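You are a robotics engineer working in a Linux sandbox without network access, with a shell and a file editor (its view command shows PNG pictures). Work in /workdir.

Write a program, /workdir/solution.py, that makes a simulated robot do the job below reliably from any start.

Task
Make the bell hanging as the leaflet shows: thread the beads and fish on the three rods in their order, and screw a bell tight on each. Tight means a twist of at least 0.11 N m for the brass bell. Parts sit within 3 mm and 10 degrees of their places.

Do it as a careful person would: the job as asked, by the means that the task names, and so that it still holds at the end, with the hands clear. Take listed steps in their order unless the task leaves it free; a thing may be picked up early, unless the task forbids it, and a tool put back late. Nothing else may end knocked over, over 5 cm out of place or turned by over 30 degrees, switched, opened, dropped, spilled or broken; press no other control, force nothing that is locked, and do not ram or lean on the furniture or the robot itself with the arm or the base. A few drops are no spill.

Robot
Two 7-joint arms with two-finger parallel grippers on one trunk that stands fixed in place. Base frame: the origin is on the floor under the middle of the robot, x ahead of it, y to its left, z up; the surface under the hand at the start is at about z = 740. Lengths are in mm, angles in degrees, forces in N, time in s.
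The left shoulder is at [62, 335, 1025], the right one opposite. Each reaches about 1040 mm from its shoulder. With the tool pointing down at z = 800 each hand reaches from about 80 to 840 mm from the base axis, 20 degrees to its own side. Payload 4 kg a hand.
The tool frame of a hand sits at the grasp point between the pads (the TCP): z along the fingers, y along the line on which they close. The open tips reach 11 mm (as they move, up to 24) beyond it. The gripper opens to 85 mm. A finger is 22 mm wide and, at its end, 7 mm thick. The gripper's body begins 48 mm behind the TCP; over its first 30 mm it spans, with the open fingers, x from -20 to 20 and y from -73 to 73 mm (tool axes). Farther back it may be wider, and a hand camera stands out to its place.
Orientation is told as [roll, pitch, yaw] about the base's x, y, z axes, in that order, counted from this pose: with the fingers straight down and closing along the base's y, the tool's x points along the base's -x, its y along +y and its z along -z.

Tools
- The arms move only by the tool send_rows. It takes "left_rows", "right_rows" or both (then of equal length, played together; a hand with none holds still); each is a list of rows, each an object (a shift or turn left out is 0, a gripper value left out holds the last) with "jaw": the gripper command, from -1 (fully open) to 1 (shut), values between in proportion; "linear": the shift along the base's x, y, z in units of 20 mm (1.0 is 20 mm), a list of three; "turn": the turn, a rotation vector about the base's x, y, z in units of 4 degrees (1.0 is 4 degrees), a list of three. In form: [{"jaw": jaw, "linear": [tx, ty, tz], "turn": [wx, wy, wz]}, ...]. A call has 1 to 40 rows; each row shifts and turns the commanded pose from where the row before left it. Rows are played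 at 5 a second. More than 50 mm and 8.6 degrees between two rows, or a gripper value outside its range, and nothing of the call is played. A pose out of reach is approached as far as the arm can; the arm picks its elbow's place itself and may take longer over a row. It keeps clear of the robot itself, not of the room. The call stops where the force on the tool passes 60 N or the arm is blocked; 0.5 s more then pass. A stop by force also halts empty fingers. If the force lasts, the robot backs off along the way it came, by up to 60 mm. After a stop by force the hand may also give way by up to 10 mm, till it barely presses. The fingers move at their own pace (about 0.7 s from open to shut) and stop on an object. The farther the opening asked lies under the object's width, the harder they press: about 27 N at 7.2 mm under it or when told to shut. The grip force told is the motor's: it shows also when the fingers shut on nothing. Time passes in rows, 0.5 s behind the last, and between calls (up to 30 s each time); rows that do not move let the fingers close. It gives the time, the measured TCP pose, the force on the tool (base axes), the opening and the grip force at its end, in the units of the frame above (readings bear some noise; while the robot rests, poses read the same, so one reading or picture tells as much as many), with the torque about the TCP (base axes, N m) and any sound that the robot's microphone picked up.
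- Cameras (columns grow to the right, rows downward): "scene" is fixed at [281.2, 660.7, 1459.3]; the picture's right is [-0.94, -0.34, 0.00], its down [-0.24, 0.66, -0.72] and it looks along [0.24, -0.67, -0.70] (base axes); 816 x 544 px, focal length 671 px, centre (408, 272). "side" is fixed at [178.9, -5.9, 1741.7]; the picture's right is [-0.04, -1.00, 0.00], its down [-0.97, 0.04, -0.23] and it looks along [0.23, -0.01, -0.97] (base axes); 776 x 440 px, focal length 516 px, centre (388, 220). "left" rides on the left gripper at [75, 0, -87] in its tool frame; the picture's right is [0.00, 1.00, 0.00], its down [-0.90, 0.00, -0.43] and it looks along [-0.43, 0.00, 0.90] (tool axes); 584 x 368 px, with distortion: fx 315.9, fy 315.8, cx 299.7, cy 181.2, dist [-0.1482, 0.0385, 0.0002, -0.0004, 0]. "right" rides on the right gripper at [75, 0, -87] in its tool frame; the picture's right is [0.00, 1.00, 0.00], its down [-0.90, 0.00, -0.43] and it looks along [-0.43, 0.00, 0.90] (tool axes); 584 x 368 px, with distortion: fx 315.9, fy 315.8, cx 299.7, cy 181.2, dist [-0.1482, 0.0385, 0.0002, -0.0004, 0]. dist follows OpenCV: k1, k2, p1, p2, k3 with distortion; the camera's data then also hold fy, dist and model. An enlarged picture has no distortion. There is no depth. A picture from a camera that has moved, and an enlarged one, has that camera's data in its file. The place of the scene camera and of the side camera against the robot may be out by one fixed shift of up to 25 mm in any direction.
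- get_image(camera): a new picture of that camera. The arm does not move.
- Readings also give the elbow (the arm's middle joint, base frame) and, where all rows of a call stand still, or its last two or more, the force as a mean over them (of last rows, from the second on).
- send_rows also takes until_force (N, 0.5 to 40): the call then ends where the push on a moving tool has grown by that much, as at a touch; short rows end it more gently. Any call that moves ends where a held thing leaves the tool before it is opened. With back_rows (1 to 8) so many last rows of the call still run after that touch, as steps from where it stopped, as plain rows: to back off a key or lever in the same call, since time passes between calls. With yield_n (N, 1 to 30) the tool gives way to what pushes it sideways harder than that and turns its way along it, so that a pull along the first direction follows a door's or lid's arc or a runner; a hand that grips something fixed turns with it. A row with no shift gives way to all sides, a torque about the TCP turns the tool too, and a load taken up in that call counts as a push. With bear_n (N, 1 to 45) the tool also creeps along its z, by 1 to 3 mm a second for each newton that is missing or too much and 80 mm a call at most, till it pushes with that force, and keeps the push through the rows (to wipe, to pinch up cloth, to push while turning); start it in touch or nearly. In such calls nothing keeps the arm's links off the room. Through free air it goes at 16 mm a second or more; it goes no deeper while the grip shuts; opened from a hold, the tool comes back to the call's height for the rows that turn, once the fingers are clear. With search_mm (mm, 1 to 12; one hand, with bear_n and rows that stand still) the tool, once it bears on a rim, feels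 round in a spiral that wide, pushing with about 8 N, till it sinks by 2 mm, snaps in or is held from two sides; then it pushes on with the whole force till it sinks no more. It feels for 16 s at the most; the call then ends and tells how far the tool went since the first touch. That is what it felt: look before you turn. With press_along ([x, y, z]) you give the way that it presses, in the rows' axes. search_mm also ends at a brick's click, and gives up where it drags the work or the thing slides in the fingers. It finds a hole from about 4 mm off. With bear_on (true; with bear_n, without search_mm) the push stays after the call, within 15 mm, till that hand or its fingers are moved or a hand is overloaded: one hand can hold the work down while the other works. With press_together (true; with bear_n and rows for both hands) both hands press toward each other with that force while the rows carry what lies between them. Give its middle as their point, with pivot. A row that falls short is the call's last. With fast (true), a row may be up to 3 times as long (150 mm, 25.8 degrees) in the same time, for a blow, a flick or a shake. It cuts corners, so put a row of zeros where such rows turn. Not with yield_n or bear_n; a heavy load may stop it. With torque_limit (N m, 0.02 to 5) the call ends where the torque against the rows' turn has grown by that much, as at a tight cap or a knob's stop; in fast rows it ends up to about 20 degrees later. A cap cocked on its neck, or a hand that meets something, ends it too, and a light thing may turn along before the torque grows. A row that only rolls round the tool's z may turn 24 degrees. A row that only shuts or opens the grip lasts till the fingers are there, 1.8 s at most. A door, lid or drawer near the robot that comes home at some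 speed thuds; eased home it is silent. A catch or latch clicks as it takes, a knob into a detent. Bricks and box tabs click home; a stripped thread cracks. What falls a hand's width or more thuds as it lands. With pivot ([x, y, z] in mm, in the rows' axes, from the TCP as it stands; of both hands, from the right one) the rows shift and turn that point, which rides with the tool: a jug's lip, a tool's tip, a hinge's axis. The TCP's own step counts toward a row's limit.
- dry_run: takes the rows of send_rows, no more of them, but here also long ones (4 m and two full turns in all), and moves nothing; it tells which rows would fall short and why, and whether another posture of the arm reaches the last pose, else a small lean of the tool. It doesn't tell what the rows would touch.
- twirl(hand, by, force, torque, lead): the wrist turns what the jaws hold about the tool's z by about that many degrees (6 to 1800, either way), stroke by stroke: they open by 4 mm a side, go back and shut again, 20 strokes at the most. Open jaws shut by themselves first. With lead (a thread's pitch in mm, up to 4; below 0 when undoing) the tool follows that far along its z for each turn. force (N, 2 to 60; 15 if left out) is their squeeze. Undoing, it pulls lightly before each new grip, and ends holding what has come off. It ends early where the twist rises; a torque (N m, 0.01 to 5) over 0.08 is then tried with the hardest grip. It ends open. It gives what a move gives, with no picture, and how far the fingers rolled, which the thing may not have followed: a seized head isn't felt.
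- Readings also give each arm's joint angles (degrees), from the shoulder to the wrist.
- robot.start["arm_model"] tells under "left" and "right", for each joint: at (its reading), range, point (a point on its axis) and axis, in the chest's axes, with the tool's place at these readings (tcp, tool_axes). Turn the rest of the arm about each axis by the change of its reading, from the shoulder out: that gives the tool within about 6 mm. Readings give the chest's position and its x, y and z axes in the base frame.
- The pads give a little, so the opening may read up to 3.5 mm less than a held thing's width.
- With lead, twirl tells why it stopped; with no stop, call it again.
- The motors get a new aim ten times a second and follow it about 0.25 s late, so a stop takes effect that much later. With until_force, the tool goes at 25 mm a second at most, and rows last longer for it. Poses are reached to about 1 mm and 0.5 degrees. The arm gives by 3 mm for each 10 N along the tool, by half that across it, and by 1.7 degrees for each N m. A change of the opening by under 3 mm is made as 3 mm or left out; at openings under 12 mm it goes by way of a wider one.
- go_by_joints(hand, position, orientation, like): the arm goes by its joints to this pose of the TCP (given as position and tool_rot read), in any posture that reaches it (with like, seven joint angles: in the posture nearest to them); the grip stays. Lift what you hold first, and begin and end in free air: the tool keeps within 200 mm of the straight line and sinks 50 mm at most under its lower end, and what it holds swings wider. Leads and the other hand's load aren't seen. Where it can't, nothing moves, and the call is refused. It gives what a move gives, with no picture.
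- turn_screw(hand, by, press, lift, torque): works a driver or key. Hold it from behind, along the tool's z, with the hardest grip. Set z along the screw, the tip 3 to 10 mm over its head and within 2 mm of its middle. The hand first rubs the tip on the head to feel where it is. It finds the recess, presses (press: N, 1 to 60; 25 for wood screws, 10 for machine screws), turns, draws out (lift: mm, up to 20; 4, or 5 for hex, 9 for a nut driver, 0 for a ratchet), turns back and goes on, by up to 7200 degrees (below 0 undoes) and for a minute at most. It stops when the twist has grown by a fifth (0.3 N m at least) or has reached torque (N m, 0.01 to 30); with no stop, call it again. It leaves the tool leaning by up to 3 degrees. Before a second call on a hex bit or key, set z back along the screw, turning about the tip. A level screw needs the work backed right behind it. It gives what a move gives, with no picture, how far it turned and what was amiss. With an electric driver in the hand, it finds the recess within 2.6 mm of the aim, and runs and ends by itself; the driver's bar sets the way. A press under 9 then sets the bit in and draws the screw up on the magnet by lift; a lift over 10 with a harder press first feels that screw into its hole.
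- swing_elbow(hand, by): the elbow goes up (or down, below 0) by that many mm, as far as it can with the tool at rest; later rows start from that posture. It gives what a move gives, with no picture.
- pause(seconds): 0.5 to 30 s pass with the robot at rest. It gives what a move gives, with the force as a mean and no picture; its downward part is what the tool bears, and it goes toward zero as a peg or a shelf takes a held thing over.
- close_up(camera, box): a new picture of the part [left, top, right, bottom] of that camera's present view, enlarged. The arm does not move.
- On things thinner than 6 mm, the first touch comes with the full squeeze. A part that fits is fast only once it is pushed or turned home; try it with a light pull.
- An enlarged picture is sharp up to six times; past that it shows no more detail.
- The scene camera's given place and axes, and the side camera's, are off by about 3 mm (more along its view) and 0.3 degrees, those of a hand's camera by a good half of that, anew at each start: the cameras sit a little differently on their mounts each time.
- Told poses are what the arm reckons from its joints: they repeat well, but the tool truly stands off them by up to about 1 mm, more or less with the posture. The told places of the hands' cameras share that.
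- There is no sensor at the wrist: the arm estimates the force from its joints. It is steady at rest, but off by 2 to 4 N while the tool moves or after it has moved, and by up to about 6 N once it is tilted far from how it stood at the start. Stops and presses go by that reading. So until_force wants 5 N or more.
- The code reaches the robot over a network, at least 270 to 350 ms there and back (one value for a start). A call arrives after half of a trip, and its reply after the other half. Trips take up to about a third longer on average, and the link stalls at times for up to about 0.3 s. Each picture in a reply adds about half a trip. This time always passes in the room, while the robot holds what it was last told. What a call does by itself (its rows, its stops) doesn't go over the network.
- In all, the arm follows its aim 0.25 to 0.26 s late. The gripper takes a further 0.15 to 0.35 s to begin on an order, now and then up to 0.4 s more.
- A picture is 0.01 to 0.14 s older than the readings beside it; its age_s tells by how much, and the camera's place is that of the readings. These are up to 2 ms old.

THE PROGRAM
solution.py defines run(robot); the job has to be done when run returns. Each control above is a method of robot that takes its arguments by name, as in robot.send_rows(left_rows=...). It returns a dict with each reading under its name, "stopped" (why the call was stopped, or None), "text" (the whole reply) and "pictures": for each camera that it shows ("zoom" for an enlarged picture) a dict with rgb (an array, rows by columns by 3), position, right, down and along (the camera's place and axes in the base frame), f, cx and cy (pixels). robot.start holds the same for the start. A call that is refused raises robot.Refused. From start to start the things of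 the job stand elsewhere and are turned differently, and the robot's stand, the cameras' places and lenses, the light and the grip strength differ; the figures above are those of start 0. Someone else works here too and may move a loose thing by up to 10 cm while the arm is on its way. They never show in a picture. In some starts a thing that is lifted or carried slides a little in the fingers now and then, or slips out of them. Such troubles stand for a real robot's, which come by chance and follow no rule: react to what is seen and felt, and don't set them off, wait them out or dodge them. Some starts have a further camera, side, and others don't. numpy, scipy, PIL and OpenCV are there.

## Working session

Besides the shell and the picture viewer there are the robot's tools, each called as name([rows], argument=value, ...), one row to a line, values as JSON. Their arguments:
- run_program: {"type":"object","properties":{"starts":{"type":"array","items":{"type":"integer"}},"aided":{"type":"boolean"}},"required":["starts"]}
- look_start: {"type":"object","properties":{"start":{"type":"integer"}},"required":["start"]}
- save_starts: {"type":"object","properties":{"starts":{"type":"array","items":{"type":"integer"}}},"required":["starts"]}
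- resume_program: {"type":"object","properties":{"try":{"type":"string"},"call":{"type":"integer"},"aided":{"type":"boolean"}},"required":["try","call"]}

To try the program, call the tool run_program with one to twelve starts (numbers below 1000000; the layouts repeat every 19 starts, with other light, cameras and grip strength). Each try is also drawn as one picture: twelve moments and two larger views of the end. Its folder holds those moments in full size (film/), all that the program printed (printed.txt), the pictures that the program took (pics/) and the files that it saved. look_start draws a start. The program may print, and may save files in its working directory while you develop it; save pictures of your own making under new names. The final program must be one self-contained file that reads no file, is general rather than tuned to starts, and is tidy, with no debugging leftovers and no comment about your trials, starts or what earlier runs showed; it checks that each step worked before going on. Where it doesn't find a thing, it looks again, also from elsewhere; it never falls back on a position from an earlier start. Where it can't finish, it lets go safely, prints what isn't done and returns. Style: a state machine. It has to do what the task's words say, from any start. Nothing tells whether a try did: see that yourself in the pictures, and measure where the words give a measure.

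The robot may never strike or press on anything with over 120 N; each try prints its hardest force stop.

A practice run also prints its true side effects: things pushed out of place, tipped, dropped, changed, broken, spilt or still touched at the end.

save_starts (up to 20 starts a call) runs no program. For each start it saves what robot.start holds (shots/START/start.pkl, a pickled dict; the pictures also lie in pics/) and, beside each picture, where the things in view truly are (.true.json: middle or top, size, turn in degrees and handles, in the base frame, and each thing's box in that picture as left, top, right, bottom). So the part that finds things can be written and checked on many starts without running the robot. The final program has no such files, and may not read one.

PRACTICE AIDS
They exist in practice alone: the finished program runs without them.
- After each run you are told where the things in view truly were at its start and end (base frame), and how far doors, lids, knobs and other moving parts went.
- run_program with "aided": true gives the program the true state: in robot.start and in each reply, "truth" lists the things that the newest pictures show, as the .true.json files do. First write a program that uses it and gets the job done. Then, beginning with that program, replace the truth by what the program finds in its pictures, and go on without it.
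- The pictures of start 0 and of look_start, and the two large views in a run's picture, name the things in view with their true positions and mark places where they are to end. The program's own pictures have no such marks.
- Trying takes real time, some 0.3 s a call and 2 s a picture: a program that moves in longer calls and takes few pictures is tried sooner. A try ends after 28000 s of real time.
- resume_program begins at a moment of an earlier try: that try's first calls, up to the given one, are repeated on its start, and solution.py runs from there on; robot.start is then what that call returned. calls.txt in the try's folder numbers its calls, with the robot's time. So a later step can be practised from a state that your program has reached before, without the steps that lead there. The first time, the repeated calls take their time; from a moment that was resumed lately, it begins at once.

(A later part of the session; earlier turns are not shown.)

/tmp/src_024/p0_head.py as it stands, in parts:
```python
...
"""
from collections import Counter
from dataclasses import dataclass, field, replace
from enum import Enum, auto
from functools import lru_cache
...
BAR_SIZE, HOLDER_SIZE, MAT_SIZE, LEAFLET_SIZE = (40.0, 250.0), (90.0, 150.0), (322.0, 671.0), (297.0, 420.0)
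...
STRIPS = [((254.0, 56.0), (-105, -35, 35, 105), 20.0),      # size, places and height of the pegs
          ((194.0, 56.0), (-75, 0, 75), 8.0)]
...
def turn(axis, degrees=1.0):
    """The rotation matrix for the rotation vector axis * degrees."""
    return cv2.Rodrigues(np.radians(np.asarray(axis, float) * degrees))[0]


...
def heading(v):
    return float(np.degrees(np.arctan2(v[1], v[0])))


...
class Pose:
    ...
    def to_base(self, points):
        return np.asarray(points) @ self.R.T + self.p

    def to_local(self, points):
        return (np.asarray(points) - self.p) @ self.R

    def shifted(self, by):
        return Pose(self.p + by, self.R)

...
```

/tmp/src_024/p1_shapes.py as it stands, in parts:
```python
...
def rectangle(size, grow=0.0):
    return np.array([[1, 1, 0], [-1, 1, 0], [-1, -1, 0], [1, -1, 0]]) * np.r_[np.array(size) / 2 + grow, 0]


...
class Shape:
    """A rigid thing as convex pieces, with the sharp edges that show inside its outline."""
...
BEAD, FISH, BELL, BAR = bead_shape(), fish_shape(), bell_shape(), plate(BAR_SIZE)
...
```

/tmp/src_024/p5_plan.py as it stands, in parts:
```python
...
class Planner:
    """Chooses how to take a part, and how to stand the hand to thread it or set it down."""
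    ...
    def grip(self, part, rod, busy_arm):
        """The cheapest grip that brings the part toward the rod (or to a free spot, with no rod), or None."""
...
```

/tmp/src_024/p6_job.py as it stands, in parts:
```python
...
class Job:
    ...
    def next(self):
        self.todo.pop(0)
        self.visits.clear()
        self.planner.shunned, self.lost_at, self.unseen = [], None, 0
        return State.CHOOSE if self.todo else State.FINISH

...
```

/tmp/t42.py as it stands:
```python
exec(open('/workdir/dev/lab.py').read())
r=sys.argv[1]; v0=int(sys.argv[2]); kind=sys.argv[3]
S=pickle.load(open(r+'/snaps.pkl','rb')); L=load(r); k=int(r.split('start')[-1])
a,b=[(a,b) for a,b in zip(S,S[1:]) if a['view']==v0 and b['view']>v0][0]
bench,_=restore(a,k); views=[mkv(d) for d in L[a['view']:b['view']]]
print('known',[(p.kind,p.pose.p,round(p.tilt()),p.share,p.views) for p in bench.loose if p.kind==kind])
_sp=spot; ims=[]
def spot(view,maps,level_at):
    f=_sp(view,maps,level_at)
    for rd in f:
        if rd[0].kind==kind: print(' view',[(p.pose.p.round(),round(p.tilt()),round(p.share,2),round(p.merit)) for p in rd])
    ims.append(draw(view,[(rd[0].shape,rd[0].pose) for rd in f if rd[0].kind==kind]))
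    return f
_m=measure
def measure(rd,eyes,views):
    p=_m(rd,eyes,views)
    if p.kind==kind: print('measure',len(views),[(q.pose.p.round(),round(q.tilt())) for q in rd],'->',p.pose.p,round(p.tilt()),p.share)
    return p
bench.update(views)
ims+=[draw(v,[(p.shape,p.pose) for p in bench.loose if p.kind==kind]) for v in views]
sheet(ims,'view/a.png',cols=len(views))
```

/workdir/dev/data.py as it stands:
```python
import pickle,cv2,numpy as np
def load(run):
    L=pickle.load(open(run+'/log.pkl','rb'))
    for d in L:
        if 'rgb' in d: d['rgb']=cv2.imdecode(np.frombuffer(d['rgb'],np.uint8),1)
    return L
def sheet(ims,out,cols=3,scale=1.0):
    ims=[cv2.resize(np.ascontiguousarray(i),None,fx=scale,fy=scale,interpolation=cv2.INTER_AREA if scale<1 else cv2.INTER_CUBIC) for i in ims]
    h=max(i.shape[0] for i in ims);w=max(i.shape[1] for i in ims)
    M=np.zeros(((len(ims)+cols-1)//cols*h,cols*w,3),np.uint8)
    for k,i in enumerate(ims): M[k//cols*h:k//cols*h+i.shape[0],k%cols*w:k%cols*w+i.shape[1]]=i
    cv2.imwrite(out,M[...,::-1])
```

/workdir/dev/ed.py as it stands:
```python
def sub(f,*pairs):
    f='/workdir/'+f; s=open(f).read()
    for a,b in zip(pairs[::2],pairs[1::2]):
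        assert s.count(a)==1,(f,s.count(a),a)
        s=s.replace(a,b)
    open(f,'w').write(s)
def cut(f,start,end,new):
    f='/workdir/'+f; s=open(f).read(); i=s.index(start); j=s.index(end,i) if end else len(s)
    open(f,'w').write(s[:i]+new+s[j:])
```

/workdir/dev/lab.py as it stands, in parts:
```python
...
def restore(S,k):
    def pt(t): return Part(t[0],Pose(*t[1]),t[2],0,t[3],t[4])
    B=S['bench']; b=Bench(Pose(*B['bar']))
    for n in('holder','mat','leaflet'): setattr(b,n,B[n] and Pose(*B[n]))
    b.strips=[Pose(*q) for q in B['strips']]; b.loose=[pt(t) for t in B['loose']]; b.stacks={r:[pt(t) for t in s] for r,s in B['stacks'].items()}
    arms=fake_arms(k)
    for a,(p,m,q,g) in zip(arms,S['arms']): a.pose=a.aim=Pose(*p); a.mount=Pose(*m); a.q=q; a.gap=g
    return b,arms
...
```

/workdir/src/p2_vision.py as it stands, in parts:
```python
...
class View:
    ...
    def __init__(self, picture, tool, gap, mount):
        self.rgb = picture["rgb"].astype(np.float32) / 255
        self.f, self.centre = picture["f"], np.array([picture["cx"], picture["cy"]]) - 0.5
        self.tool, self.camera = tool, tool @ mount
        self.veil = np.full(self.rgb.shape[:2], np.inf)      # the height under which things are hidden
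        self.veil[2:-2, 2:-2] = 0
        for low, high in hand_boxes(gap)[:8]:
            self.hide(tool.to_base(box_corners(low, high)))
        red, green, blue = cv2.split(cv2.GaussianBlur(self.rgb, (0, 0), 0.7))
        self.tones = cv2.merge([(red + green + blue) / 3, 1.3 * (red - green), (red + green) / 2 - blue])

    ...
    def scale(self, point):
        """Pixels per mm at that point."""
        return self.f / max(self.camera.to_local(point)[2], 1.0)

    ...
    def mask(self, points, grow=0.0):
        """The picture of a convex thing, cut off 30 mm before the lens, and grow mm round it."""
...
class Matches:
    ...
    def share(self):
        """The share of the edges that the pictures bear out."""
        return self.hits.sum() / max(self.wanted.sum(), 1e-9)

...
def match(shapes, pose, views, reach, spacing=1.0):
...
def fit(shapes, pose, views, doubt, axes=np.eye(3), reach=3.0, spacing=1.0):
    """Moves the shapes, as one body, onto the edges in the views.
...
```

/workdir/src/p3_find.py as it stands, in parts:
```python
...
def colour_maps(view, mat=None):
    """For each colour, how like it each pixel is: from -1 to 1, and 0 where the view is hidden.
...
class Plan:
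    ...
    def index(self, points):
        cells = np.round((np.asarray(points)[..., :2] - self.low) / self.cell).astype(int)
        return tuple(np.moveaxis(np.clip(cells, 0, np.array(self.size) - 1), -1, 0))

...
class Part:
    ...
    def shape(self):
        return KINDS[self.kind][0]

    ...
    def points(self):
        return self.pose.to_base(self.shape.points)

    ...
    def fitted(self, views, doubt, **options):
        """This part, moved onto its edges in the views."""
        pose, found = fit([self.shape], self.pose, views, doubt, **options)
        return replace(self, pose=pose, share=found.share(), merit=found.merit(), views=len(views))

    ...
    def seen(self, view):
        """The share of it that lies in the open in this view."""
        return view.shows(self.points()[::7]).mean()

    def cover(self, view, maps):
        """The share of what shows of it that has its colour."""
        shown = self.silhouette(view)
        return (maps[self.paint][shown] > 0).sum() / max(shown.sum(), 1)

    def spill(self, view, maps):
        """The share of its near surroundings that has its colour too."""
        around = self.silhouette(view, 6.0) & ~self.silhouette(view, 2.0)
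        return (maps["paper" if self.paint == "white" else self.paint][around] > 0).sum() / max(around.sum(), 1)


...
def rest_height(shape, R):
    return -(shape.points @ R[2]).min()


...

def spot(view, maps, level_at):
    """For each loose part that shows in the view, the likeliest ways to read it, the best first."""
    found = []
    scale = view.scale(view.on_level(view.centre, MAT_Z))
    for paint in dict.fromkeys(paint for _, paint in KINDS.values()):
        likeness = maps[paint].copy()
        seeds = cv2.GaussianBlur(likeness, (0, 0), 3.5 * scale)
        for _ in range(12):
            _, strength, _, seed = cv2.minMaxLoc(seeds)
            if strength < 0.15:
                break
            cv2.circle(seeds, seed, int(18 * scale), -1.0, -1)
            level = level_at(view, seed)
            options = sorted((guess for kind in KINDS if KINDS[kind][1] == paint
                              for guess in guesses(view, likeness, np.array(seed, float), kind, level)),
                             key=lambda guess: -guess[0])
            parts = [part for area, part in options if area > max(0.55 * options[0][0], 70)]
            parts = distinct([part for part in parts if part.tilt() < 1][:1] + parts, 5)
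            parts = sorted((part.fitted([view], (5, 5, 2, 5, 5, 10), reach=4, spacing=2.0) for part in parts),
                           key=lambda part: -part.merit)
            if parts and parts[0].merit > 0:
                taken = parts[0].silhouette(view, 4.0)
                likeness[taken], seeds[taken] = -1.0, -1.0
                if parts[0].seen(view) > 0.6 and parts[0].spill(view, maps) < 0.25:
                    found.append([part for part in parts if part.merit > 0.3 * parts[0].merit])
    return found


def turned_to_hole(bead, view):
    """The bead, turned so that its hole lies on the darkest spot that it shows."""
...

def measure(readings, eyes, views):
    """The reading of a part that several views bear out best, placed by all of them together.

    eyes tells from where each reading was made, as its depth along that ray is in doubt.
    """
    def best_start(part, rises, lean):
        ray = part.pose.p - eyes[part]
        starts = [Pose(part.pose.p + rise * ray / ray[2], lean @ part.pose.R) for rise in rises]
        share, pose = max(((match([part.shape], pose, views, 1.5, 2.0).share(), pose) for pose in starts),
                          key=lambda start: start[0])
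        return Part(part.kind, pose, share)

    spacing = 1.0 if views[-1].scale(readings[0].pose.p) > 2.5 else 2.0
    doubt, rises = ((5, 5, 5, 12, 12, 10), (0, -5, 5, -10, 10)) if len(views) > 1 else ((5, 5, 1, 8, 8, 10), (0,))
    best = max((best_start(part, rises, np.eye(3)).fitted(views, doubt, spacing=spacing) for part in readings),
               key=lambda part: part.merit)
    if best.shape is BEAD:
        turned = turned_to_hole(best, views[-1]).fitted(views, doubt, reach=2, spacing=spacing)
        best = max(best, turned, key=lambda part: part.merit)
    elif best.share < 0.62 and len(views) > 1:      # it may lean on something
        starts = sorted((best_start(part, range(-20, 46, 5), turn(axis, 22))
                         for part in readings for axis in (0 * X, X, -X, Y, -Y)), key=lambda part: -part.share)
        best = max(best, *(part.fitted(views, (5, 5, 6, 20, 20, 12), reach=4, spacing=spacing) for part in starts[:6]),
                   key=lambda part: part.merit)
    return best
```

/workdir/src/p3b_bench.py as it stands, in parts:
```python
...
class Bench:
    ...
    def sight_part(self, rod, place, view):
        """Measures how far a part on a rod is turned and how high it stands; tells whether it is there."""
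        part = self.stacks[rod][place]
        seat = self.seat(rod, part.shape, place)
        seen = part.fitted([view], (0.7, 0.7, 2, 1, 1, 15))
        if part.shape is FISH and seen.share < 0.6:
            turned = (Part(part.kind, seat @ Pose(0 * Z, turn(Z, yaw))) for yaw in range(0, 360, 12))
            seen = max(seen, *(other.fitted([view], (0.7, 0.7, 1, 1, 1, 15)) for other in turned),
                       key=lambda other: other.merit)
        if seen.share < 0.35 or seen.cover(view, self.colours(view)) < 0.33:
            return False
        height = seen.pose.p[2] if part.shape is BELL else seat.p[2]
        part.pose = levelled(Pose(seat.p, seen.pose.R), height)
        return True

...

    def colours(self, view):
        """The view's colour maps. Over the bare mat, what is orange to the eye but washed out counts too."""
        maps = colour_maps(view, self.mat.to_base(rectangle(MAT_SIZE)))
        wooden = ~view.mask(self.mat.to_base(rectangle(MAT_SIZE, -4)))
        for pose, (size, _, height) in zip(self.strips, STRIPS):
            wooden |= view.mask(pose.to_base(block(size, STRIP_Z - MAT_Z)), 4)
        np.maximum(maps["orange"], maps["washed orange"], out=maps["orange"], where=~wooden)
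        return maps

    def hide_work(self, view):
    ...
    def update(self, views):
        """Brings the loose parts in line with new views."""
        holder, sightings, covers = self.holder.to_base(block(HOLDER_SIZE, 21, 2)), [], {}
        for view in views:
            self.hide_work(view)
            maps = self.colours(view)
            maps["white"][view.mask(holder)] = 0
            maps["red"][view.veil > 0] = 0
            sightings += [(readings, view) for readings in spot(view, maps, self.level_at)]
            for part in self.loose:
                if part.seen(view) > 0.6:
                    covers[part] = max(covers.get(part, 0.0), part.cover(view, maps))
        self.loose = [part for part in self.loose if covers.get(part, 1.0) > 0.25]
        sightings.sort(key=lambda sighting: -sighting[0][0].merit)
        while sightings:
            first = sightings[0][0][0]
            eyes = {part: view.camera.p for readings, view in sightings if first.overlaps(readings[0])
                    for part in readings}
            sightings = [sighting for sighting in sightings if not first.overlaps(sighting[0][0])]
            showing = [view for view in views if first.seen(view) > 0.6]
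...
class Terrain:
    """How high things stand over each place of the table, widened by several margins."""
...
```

View /workdir/view/a.png

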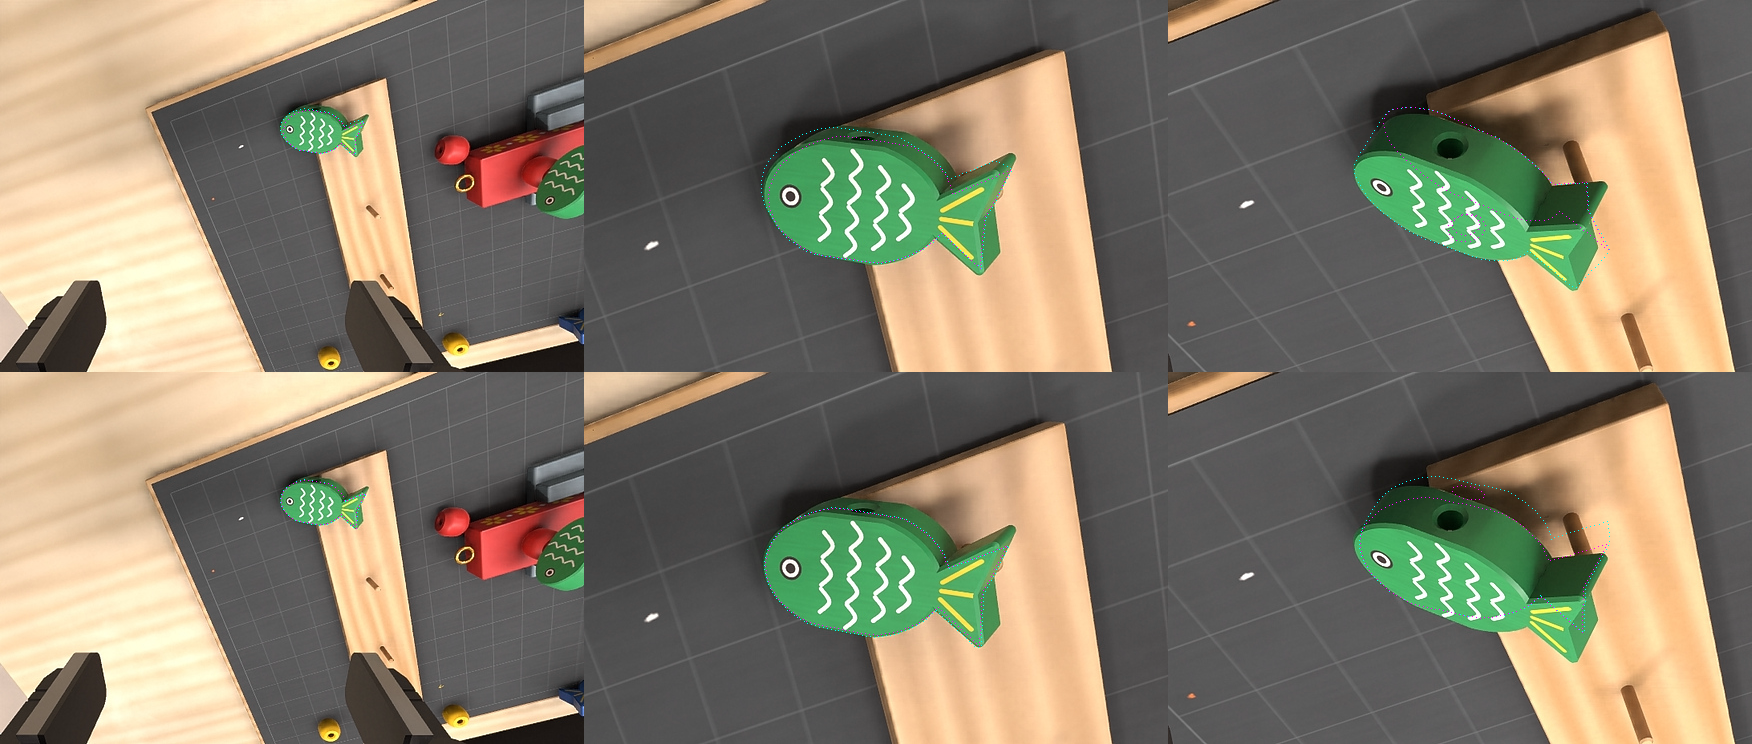

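```bash
cd /workdir; cat > /tmp/e3.py <<'E'
exec(open('/workdir/dev/ed.py').read())
cut('src/p3_find.py','def measure(readings, eyes, views):',None,'''def laid_on_colour(part, views):
    """The part, shifted and tilted freely until its outline follows that of its colour in all the views."""
    stencils = [copy(view) for view in views]
    for stencil in stencils:
        stencil.tones = cv2.merge([cv2.GaussianBlur(stencil.maps[part.paint], (0, 0), 1.0) / 4 + 0.5] * 3)
    pose = part.pose
    for reach in (14, 8):
        pose = fit([Shape("outline", part.shape.pieces)], pose, stencils, (10, 10, 20, 30, 30, 20),
                   reach=reach, spacing=2.0)[0]
    return Part(part.kind, pose)


def measure(readings, eyes, views):
    """The reading of a part that several views bear out best, placed by all of them together.

    eyes tells from where each reading was made, as its depth along that ray is in doubt.
    """
    def placed(parts):
        return max((part.fitted(views, doubt, spacing=spacing) for part in parts), key=lambda part: part.merit)

    spacing = 1.0 if views[-1].scale(readings[0].pose.p) > 2.5 else 2.0
    doubt, rises = ((5, 5, 5, 12, 12, 10), (0, -5, 5, -10, 10)) if len(views) > 1 else ((5, 5, 1, 8, 8, 10), (0,))
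    starts = []
    for part in readings:
        ray = part.pose.p - eyes[part]
        starts.append(Part(part.kind, max((part.pose.shifted(rise * ray / ray[2]) for rise in rises),
                                          key=lambda pose: match([part.shape], pose, views, 1.5, 2.0).share())))
    best = other = placed(starts)
    if best.shape is BEAD:
        other = turned_to_hole(best, views[-1]).fitted(views, doubt, reach=2, spacing=spacing)
    elif best.share < 0.62 and len(views) > 1:      # it may lean on something
        other = placed(laid_on_colour(part, views) for part in starts)
    return max(best, other, key=lambda part: part.merit)
''')
sub('src/p0_head.py','from collections import Counter\n','from collections import Counter\nfrom copy import copy\n')
sub('src/p2_vision.py','''        red, green, blue = cv2.split(cv2.GaussianBlur(self.rgb, (0, 0), 0.7))
''','''        self.maps = {}      # how like each colour the pixels are, once that is worked out
        red, green, blue = cv2.split(cv2.GaussianBlur(self.rgb, (0, 0), 0.7))
''')
sub('src/p3_find.py',
'def cover(self, view, maps):','def cover(self, view):','(maps[self.paint][shown] > 0)','(view.maps[self.paint][shown] > 0)',
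'def spill(self, view, maps):','def spill(self, view):',
'''        return (maps["paper" if self.paint == "white" else self.paint][around] > 0).sum() / max(around.sum(), 1)''',
'''        return (view.maps["paper" if self.paint == "white" else self.paint][around] > 0).sum() / max(around.sum(), 1)''',
'def spot(view, maps, level_at):','def spot(view, level_at):','likeness = maps[paint].copy()','likeness = view.maps[paint].copy()',
'parts[0].spill(view, maps)','parts[0].spill(view)')
sub('src/p3b_bench.py',
'''        if seen.share < 0.35 or seen.cover(view, self.colours(view)) < 0.33:''','''        self.read_colours(view)
        if seen.share < 0.35 or seen.cover(view) < 0.33:''',
'''    def colours(self, view):
        """The view's colour maps. Over the bare mat, what is orange to the eye but washed out counts too."""
        maps = colour_maps(view, self.mat.to_base(rectangle(MAT_SIZE)))
''','''    def read_colours(self, view):
        """Works out the view's colour maps. Washed-out orange counts only where it cannot be wood."""
        maps = view.maps = colour_maps(view, self.mat.to_base(rectangle(MAT_SIZE)))
''',
'''        for pose, (size, _, height) in zip(self.strips, STRIPS):
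            wooden''','''        for pose, (size, _, _) in zip(self.strips, STRIPS):
            wooden''',
'''where=~wooden)
        return maps
''','''where=~wooden)
''',
'''            maps = self.colours(view)
            maps["white"][view.mask(holder)] = 0
            maps["red"][view.veil > 0] = 0
            sightings += [(readings, view) for readings in spot(view, maps, self.level_at)]
''','''            self.read_colours(view)
            view.maps["white"][view.mask(holder)] = 0
            view.maps["red"][view.veil > 0] = 0
            sightings += [(readings, view) for readings in spot(view, self.level_at)]
''','part.cover(view, maps)','part.cover(view)')
E
python /tmp/e3.py; sed -i 's/def spot(view,maps,level_at)/def spot(view,level_at)/; s/_sp(view,maps,level_at)/_sp(view,level_at)/' /tmp/t42.py; (python /tmp/t41.py /workdir/src '024_start100' fish > /tmp/o1.txt 2>&1 &) ; python /tmp/t41.py /workdir/src '024_start98' fish > /tmp/o2.txt 2>&1; sleep 10; cat /tmp/o1.txt /tmp/o2.txt | cut -c1-220
```

```text
_start100 3 look v57-60 e1.7/0 z762 t0 sh0.81   1.1s
_start100 3 search v63-65 e1.4/1 z762 t0 sh0.72 | e1.1/0 z770 t80 sh0.85   1.7s
_start100 3 look v65-68 e1.8/1 z762 t0 sh0.83   2.0s
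_start100 4 look v72-75 e0.8/1 z760 t20 sh0.81   1.2s
_start100 4 search v78-80 BAD e5.8/13 z765 t71 sh0.61   2.0s
_start100 4 search v80-81 BAD e9.7/10 z765 t71 sh0.74   1.0s
_start100 4 look v81-84 e0.8/1 z765 t71 sh0.75   1.7s
_start100 4 look v85-88 e0.5/2 z765 t71 sh0.75   1.5s
_start100 4 look v89-92 e1.1/4 z765 t71 sh0.74   1.5s
_start100 4 look v93-96 e0.3/0 z765 t71 sh0.78   2.1s
_start100 4 look v120-123 BAD e10.9/0 z765 t71 sh0.49   2.8s
_start100 5 look v125-128 BAD e3.0/18 z770 t80 sh0.52   2.8s
_start100 5 look v129-132 e1.1/1 z770 t80 sh0.80   2.0s
_start100 5 look v133-136 e0.8/1 z770 t80 sh0.82   2.0s
_start100 5 look v137-140 e0.7/1 z770 t80 sh0.79   2.7s
_start100 5 look v141-144 e0.4/1 z770 t80 sh0.74   1.8s
_start100 5 look v145-148 e0.4/1 z770 t80 sh0.82   2.3s
_start100 5 look v149-152 e0.8/1 z770 t80 sh0.81   1.5s
_start100 9 look v190-193 e1.4/0 z762 t0 sh0.77   1.8s
_start100 9 search v196-198 e1.1/3 z762 t180 sh0.67   2.9s
_start100 9 search v198-200 e1.9/2 z762 t180 sh0.81   2.0s
_start100 9 look v206-209 BAD e2.6/0 z762 t180 sh0.77   2.5s
4_start98 3 look v57-60 e2.2/0 z762 t0 sh0.77   1.4s
4_start98 3 search v63-65 e2.3/1 z762 t0 sh0.80 | BAD e3.1/5 z791 t0 sh0.62   2.2s
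4_start98 3 look v65-68 e1.6/0 z762 t0 sh0.79   1.1s
4_start98 4 look v72-75 BAD e2.8/1 z747 t90 sh0.63   1.8s
4_start98 4 look v77-80 e0.8/0 z762 t0 sh0.84   3.2s
4_start98 4 search v83-85 e0.9/2 z791 t0 sh0.63   4.0s
4_start98 4 search v85-93 e2.0/1 z791 t0 sh0.73   9.5s
4_start98 5 search v135-148 BAD e3.7/1 z791 t0 sh0.75   10.5s
4_start98 5 search v148-156 e1.2/1 z791 t0 sh0.73   8.3s
4_start98 9 look v247-250 e2.1/1 z772 t0 sh0.78   1.5s
4_start98 9 search v253-255 MISS[450.  42. 822.] t49 GHOST [('blue fish', array([456.,  49., 784.]), np.float64(0.42))] 3.1s
4_start98 9 search v255-260 MISS[450.  42. 822.] t49 GHOST [('blue fish', array([479.,  44., 784.]), np.float64(0.59))] 6.6s
```

```bash
cd /workdir; python /tmp/t42.py runs/024_start100 120 'orange fish'; cp view/a.png view/b.png; python /tmp/t42.py runs/024_start98 253 'blue fish'; python - <<'E'
import cv2,numpy as np
a=cv2.imread('/workdir/view/a.png');b=cv2.imread('/workdir/view/b.png')
M=np.zeros((736,1752,3),'u1');M[:368]=b[368:];M[368:,:1168]=a[368:];cv2.imwrite('/workdir/view/a.png',M)
E
```

```text
known [('orange fish', array([387.1 , 117.88, 755.14]), 81, np.float64(0.5818546811480105), 1)]
 view [(array([385., 111., 756.]), 92, np.float64(0.6), 85)]
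 view [(array([385., 111., 755.]), 91, np.float64(0.51), 63)]
 view [(array([382., 111., 755.]), 96, np.float64(0.41), 36)]
measure 3 [(array([385., 111., 756.]), 92)] -> [384.71 110.38 754.93] 109 0.49185123376747647
known []
 view [(array([457.,  51., 784.]), 88, np.float64(0.41), 26), (array([455.,  49., 784.]), 92, np.float64(0.38), 18), (array([455.,  50., 784.]), 91, np.float64(0.35), 14), (array([455.,  43., 784.]), 91, np.float64(0.31), 10)]
measure 1 [(array([457.,  51., 784.]), 88), (array([455.,  49., 784.]), 92), (array([455.,  50., 784.]), 91), (array([455.,  43., 784.]), 91)] -> [455.61  48.64 784.1 ] 97 0.4237415256342429Traceback (most recent call last):
  File "<stdin>", line 3, in <module>
ValueError: could not broadcast input array from shape (376,1752,3) into shape (368,1752,3)
```

View /workdir/view/a.png

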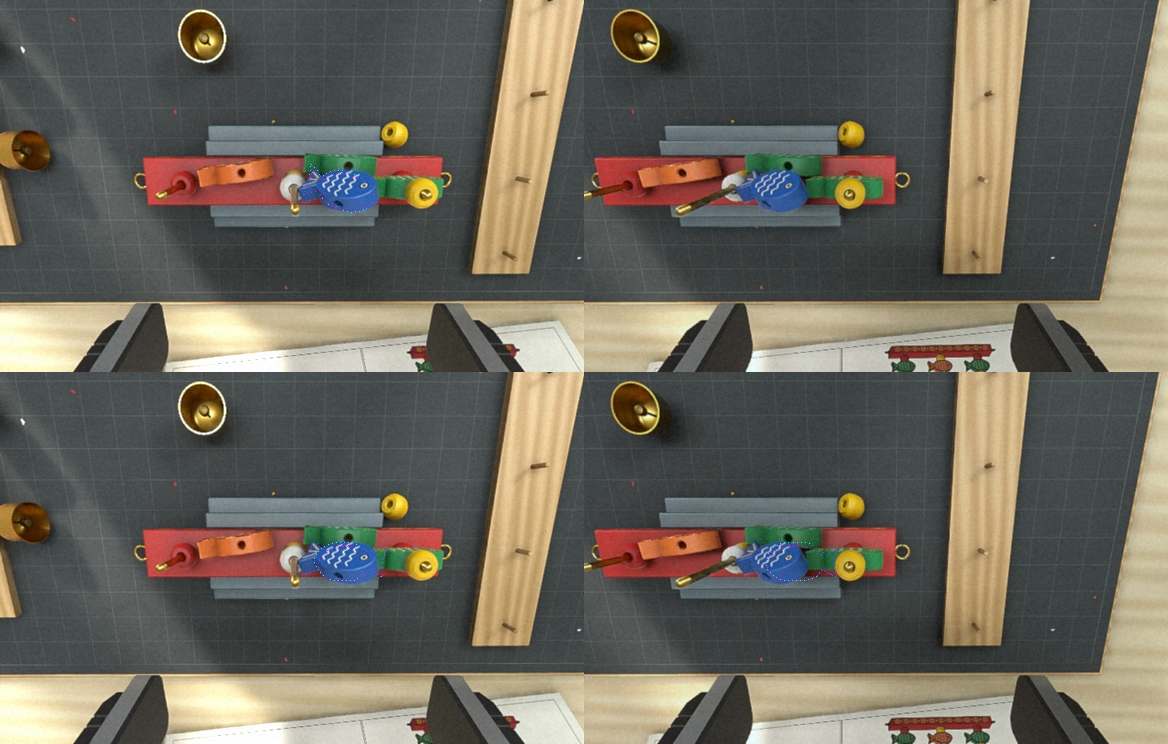

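View /workdir/view/b.png

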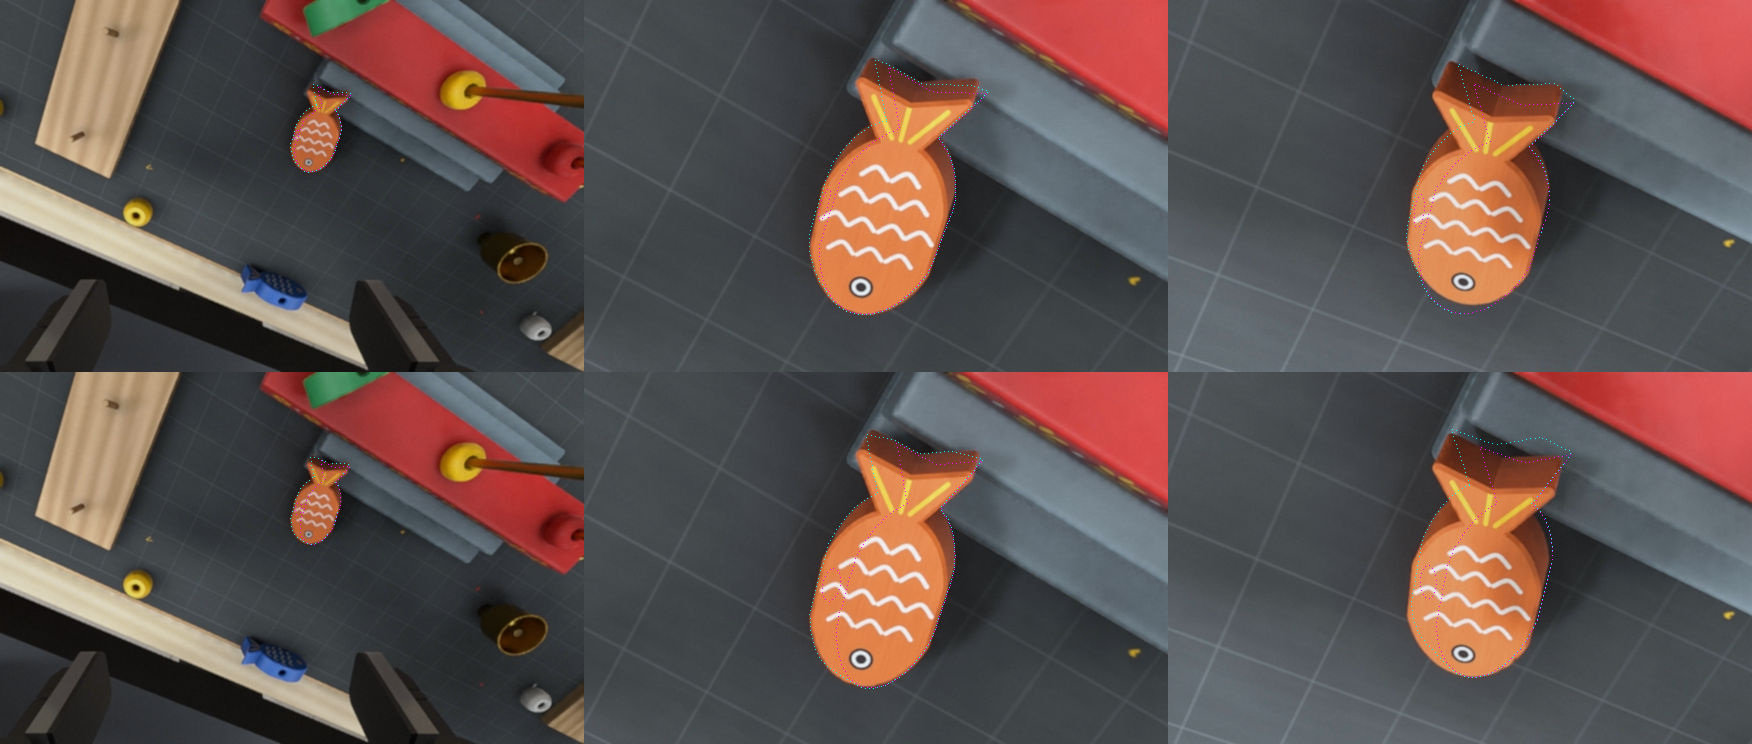

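```bash
cd /workdir; cat > /tmp/e4.py <<'E'
exec(open('/workdir/dev/ed.py').read())
cut('src/p3_find.py','def laid_on_colour(part, views):','def measure(readings','''def leaning(parts, views):
    """The parts, each tilted this way and that and then laid freely on the outline of its colour."""
    stencils = [copy(view) for view in views]
    for stencil in stencils:
        stencil.tones = cv2.merge([cv2.GaussianBlur(stencil.maps[parts[0].paint], (0, 0), 1.0) / 4 + 0.5] * 3)
    for part, axis in product(parts, (X, -X, Y, -Y)):
        pose = Pose(part.pose.p + 6 * Z, turn(axis, 20) @ part.pose.R)
        yield Part(part.kind, fit([Shape("outline", part.shape.pieces)], pose, stencils, (10, 10, 20, 30, 30, 20),
                                  reach=12, spacing=2.0)[0])


''')
sub('src/p3_find.py','''    elif best.share < 0.62 and len(views) > 1:      # it may lean on something
        other = placed(laid_on_colour(part, views) for part in starts)
''','''    elif best.shape is FISH and best.share < 0.62 and len(views) > 1:
        other = placed(leaning(starts[:3], views))
''')
E
python /tmp/e4.py; python /tmp/t41.py /workdir/src '024_start100' fish | cut -c1-200
```

```text
_start100 3 look v57-60 e1.7/0 z762 t0 sh0.81   1.2s
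_start100 3 search v63-65 e1.4/1 z762 t0 sh0.72 | e1.3/1 z770 t80 sh0.84   1.9s
_start100 3 look v65-68 e1.8/1 z762 t0 sh0.83   2.1s
_start100 4 look v72-75 e0.8/1 z760 t20 sh0.81   1.1s
_start100 4 search v78-80 e0.7/2 z765 t71 sh0.82   2.6s
_start100 4 search v80-81 BAD e9.7/10 z765 t71 sh0.74   1.1s
_start100 4 look v81-84 e0.8/1 z765 t71 sh0.75   2.3s
_start100 4 look v85-88 e0.5/2 z765 t71 sh0.75   1.8s
_start100 4 look v89-92 e1.1/4 z765 t71 sh0.74   1.6s
_start100 4 look v93-96 e0.4/0 z765 t71 sh0.78   2.0s
_start100 4 look v120-123 e1.8/2 z765 t71 sh0.75   1.9s
_start100 5 look v125-128 e1.3/0 z770 t80 sh0.71   2.5s
_start100 5 look v129-132 e1.1/1 z770 t80 sh0.80   2.0s
_start100 5 look v133-136 e0.9/1 z770 t80 sh0.82   2.4s
_start100 5 look v137-140 e0.7/1 z770 t80 sh0.79   2.7s
_start100 5 look v141-144 e0.4/1 z770 t80 sh0.74   2.1s
_start100 5 look v145-148 e0.4/1 z770 t80 sh0.82   2.9s
_start100 5 look v149-152 e0.8/1 z770 t80 sh0.81   2.0s
_start100 9 look v190-193 e1.4/0 z762 t0 sh0.77   1.8s
_start100 9 search v196-198 e1.1/3 z762 t180 sh0.67   2.7s
_start100 9 search v198-200 e1.9/2 z762 t180 sh0.81   1.9s
_start100 9 look v206-209 BAD e2.6/0 z762 t180 sh0.77   2.3s
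```

```bash
cd /workdir; cat /tmp/t20.py; grep -h -B3 -A12 "EXC Dropped" runs/01[5-9]*/log.txt runs/020*/log.txt | grep -E "EXC Dropped|^(AIM|GRASP|SET_DOWN|THREAD) |fish" | cut -c1-200 | head -60
```

```text
exec(open('/workdir/dev/lab.py').read())
rng=np.random.default_rng(int(sys.argv[1])); N=int(sys.argv[2]); kinds=sys.argv[3].split(',')
runs=[r for r in sorted(glob.glob('runs/01[89]_*')) if '59' not in r]
res=Counter(); fails=[]; T=[]
for it in range(N):
    r=runs[it%len(runs)]; k=int(r.split('start')[1]); S=pickle.load(open(r+'/snaps.pkl','rb'))
    s=next(s for s in S if s['state']=='choose'); b,arms=restore(s,k); b.loose=[]
    T0=Terrain(b); kind=kinds[it%len(kinds)]; shape=KINDS[kind][0]
    while True:
        p=b.mat.to_base([rng.uniform(-200,260),rng.uniform(-380,380),0]); yaw=turn(Z,rng.uniform(0,360))
        R=yaw@(np.eye(3) if rng.random()<.35 else turn(X,90 if shape is not BELL else 68 if rng.random()<.5 else 88))
        lev=b.level_at(p); part=Part(kind,Pose(np.r_[p[:2],lev+rest_height(shape,R)],R)); pts=part.points()
        h=T0.bare[T0.plan.index(pts)]; near=T0.heights[5][T0.plan.index(pts)]
        if h.max()<lev+.5 and T0.bare[T0.plan.index(p)]>lev-.5 and near.max()>lev+3 and p[0]>215: break
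    b.loose=[part]; pl=Planner(b,arms); t0=time.time(); g=pl.grip(part,'middle',arms[0]); T.append(time.time()-t0)
    key=(shape.name,'stand' if R[2,2]>.9 else 'lie'); res[key+(g is not None,)]+=1
    if g is None: fails.append((r,part.kind,(part.pose.p,part.pose.R))); print(key,k,b.mat.to_local(part.pose.p),lev,round(heading(yaw[:,0])),'leaf',round(b.leaflet.to_local(part.pose.p)[2]))
print(sorted(res.items()),np.mean(T),max(T)); pickle.dump(fails,open(f'/tmp/fails{sys.argv[1]}.pkl','wb'))
    fit v68 orange fish [429.1 120.7 762.9] tilt 1 yaw 0 sh 0.93 moved [0.3 0.2 0.2] | true d=[1.1 0.7 0.9] yaw 0.0 tilt 180
AIM #289 t=528 
    EXC Dropped 
SEARCH #291 t=532 ('orange fish', 'middle')
CHOOSE #298 t=544 ('orange fish', 'middle')
    orange fish [462.5 144.5 763.3] tilt 1 yaw -26 sh 0.73  -> left middle cost 1.9 lean 1 yaw 154 slant 0 w 14+11 cpu 0.2
    orange fish [462.4 144.3 763.6] tilt 0 yaw -25 sh 0.85 | true d=[0.4 0.3 1.6] yaw -26.0 tilt 180 -> left middle cost 0.9 lean 0 yaw 155 slant 0 w 14+11 cpu 2.6
GRASP #306 t=559 
    fit v74 orange fish [462.8 144.3 763.4] tilt 0 yaw -25 sh 0.88 moved [ 0.4 -0.  -0.1] | true d=[0.8 0.3 1.4] yaw -26.0 tilt 180
AIM #314 t=574 
    fit v51 orange fish [298.4 232.1 763. ] tilt 0 yaw 113 sh 0.96 moved [-0.1 -0.3  0.2] | true d=[0.4 0.1 1. ] yaw 113.0 tilt 0
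AIM #223 t=414 
    EXC Dropped 
SEARCH #225 t=418 ('orange fish', 'middle')
CHOOSE #232 t=430 ('orange fish', 'middle')
    orange fish [395.4 245.2 755.8] tilt 88 yaw 105 sh 0.78  -> left middle cost 31.8 lean 2 yaw 105 slant 90 w 29+7 cpu 0.8
    orange fish [395.2 244.8 755.5] tilt 90 yaw 107 sh 0.73 | true d=[ 0.2 -0.2  0.5] yaw 106.0 tilt 90 -> left middle cost 32.7 lean 8 yaw 107 slant 90 w 29+7 cpu 3.6
GRASP #240 t=444 
    fit v57 orange fish [395.2 244.6 755.8] tilt 90 yaw 107 sh 0.79 moved [-0.  -0.2  0.4] | true d=[ 0.2 -0.4  0.8] yaw 106.0 tilt 90
AIM #248 t=459 
SET_DOWN #248 t=459 
    fit v44 green fish [590.   72.9 762.7] tilt 1 yaw -180 sh 0.92 moved [ 0.1 -0.1  0.2] | true d=[1.  0.9 0.7] yaw -180.0 tilt 0
AIM #185 t=323 
    EXC Dropped 
SEARCH #187 t=326 ('green fish', 'left')
CHOOSE #196 t=347 ('green fish', 'left')
    green fish [583.6  66.6 765.1] tilt 1 yaw -173 sh 0.61  -> left left cost 1.1 lean 1 yaw 7 slant 0 w 14+11 cpu 0.2
    green fish [583.9  66.  763. ] tilt 1 yaw -173 sh 0.78 | true d=[0.9 0.  1. ] yaw -173.0 tilt 0 -> left left cost 1.0 lean 1 yaw 7 slant 0 w 14+11 cpu 1.4
GRASP #204 t=357 
    fit v50 green fish [583.8  66.2 763.2] tilt 2 yaw -173 sh 0.84 moved [-0.2  0.1  0.3] | true d=[0.8 0.2 1.2] yaw -173.0 tilt 0
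AIM #212 t=370 
SET_DOWN #299 t=513 
    EXC Dropped 
SEARCH #302 t=519 ('green fish', 'right')
CHOOSE #311 t=537 ('green fish', 'right')
    green fish [425.1 263.  754.5] tilt 89 yaw -24 sh 0.73  -> left right cost 26.6 lean 5 yaw 66 slant 90 w 56+11 cpu 1.5
    green fish [424.5 263.3 755.1] tilt 89 yaw -24 sh 0.73 | true d=[0.5 0.3 0.1] yaw -23.0 tilt 90 -> left right cost 25.8 lean 4 yaw 66 slant 90 w 56+11 cpu 4.0
GRASP #319 t=549 
    fit v77 green fish [424.1 262.8 755.2] tilt 89 yaw -24 sh 0.78 moved [-0.4 -0.5  0.3] | true d=[ 0.1 -0.2  0.2] yaw -23.0 tilt 90
AIM #327 t=564 
SET_DOWN #327 t=564 
    fit v87 green fish [381.9 -84.9 762.8] tilt 1 yaw -4 sh 0.90 moved [-0.1  0.  -0. ] | true d=[0.9 0.1 0.8] yaw -4.0 tilt 180
AIM #371 t=638 
    EXC Dropped 
SEARCH #373 t=641 ('green fish', 'right')
CHOOSE #382 t=658 ('green fish', 'right')
GRASP #390 t=672 
SET_DOWN #398 t=686 
```

```bash
cd /workdir; cat > /tmp/t43.py <<'E'
# random fish rest poses near/on the bar & other cramped spots; how often is there no grip?
exec(open('/workdir/dev/lab.py').read())
rng=np.random.default_rng(int(sys.argv[1])); N=int(sys.argv[2]); where=sys.argv[3]
runs=[r for r in sorted(glob.glob('runs/01[89]_*')) if '59' not in r]
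res=Counter(); fails=[]; T=[]
for it in range(N):
    r=runs[it%len(runs)]; k=int(r.split('start')[1]); S=pickle.load(open(r+'/snaps.pkl','rb'))
    step=[3,4,5,9][rng.integers(4)]
    s=next(s for s in S if s['state']=='choose' and 14-len(s['todo'])==step); b,arms=restore(s,k); kind,rod=s['todo'][0]
    b.loose.remove(next(p for p in b.loose if p.kind==kind))
    T0=Terrain(b); shape=FISH
    while True:
        p=b.bar.to_base([rng.uniform(-14,14),rng.uniform(-125,125),0]) if where=='bar' else b.bar.to_base([rng.uniform(-90,90),rng.uniform(-200,200),0]) if where=='near' else b.mat.to_base([rng.uniform(-200,260),rng.uniform(-380,380),0])
        yaw=turn(Z,rng.uniform(0,360))
        R=yaw@(np.eye(3) if rng.random()<.45 else turn(X,90))
        lev=float(T0.bare[T0.plan.index(p)])
        if min(abs(lev-z) for z in(740,748,758,769,777))>.5 or (where=='bar')!=(abs(lev-777)<.5): continue
        part=Part(kind,Pose(np.r_[p[:2],lev+rest_height(shape,R)],R)); pts=part.points()
        h=T0.bare[T0.plan.index(pts)]; near=T0.heights[5][T0.plan.index(pts)]
        if h.max()<lev+.5 and (where!='any' or near.max()>lev+3) and p[0]>215: break
    b.loose.append(part); pl=Planner(b,arms); t0=time.time(); g=pl.grip(part,rod,arms[0]); T.append(time.time()-t0)
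    key=('stand' if R[2,2]>.9 else 'lie'); res[key,g is not None]+=1
    if g is None: fails.append((r,step,part.kind,(part.pose.p,part.pose.R))); print(key,k,step,b.bar.to_local(part.pose.p).round(),lev,round(heading(yaw[:,0])),'leaf',round(b.leaflet.to_local(part.pose.p)[2]))
print(where,sorted(res.items()),np.mean(T),max(T)); pickle.dump(fails,open(f'/tmp/fails_{where}.pkl','wb'))
E
(python /tmp/t43.py 1 60 bar > /tmp/o1.txt 2>&1; python /tmp/t43.py 3 60 any >> /tmp/o1.txt 2>&1) & python /tmp/t43.py 2 100 near; wait; cat /tmp/o1.txt
```

```text
lie 66 5 [-53. -97. -22.] 748.0 168 leaf 231
lie 77 9 [ 62.  64. -22.] 748.0 80 leaf 121
stand 66 3 [ -52. -146.  -14.] 748.0 -156 leaf 232
lie 58 3 [ 75. -70. -22.] 748.0 -30 leaf 112
lie 66 4 [-69. -78. -22.] 748.0 110 leaf 245
near [(('lie', False), 4), (('lie', True), 48), (('stand', False), 1), (('stand', True), 47)] 1.0188437962532044 3.5999820232391357
stand 66 5 [  8. 125.  14.] 777.0 171 leaf 200
stand 48 5 [ 12. -67.  14.] 777.0 145 leaf 148
stand 64 9 [ -8. -53.  14.] 777.0 -161 leaf 213
stand 78 5 [ 12. -50.  14.] 777.0 -166 leaf 198
stand 54 9 [  4. -48.  14.] 777.0 -162 leaf 196
lie 58 3 [ 9. 58.  7.] 777.0 -12 leaf 182
stand 68 4 [ 6. 30. 14.] 777.0 -168 leaf 202
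stand 61 9 [ 9. 35. 14.] 777.0 -17 leaf 201
stand 64 4 [ -10. -106.   14.] 777.0 142 leaf 221
stand 77 4 [-4. 43. 14.] 777.0 143 leaf 195
stand 78 9 [-12. -61.  14.] 777.0 -146 leaf 219
stand 48 9 [ 12. 121.  14.] 777.0 138 leaf 175
stand 54 9 [ -2. -43.  14.] 777.0 180 leaf 200
stand 64 9 [-11. -42.  14.] 777.0 150 leaf 215
bar [(('lie', False), 1), (('lie', True), 15), (('stand', False), 13), (('stand', True), 31)] 1.2053643027941385 3.2496538162231445
stand 48 9 [ 34. -22.   6.] 769.0 -82 leaf 132
stand 77 4 [104.  -1. -14.] 748.0 -156 leaf 87
stand 48 4 [193. 245. -22.] 740.0 -95 leaf 20
stand 64 3 [ -85. -274.   -4.] 758.0 57 leaf 297
any [(('lie', True), 32), (('stand', False), 4), (('stand', True), 24)] 1.2461740732192994 3.8937036991119385
```

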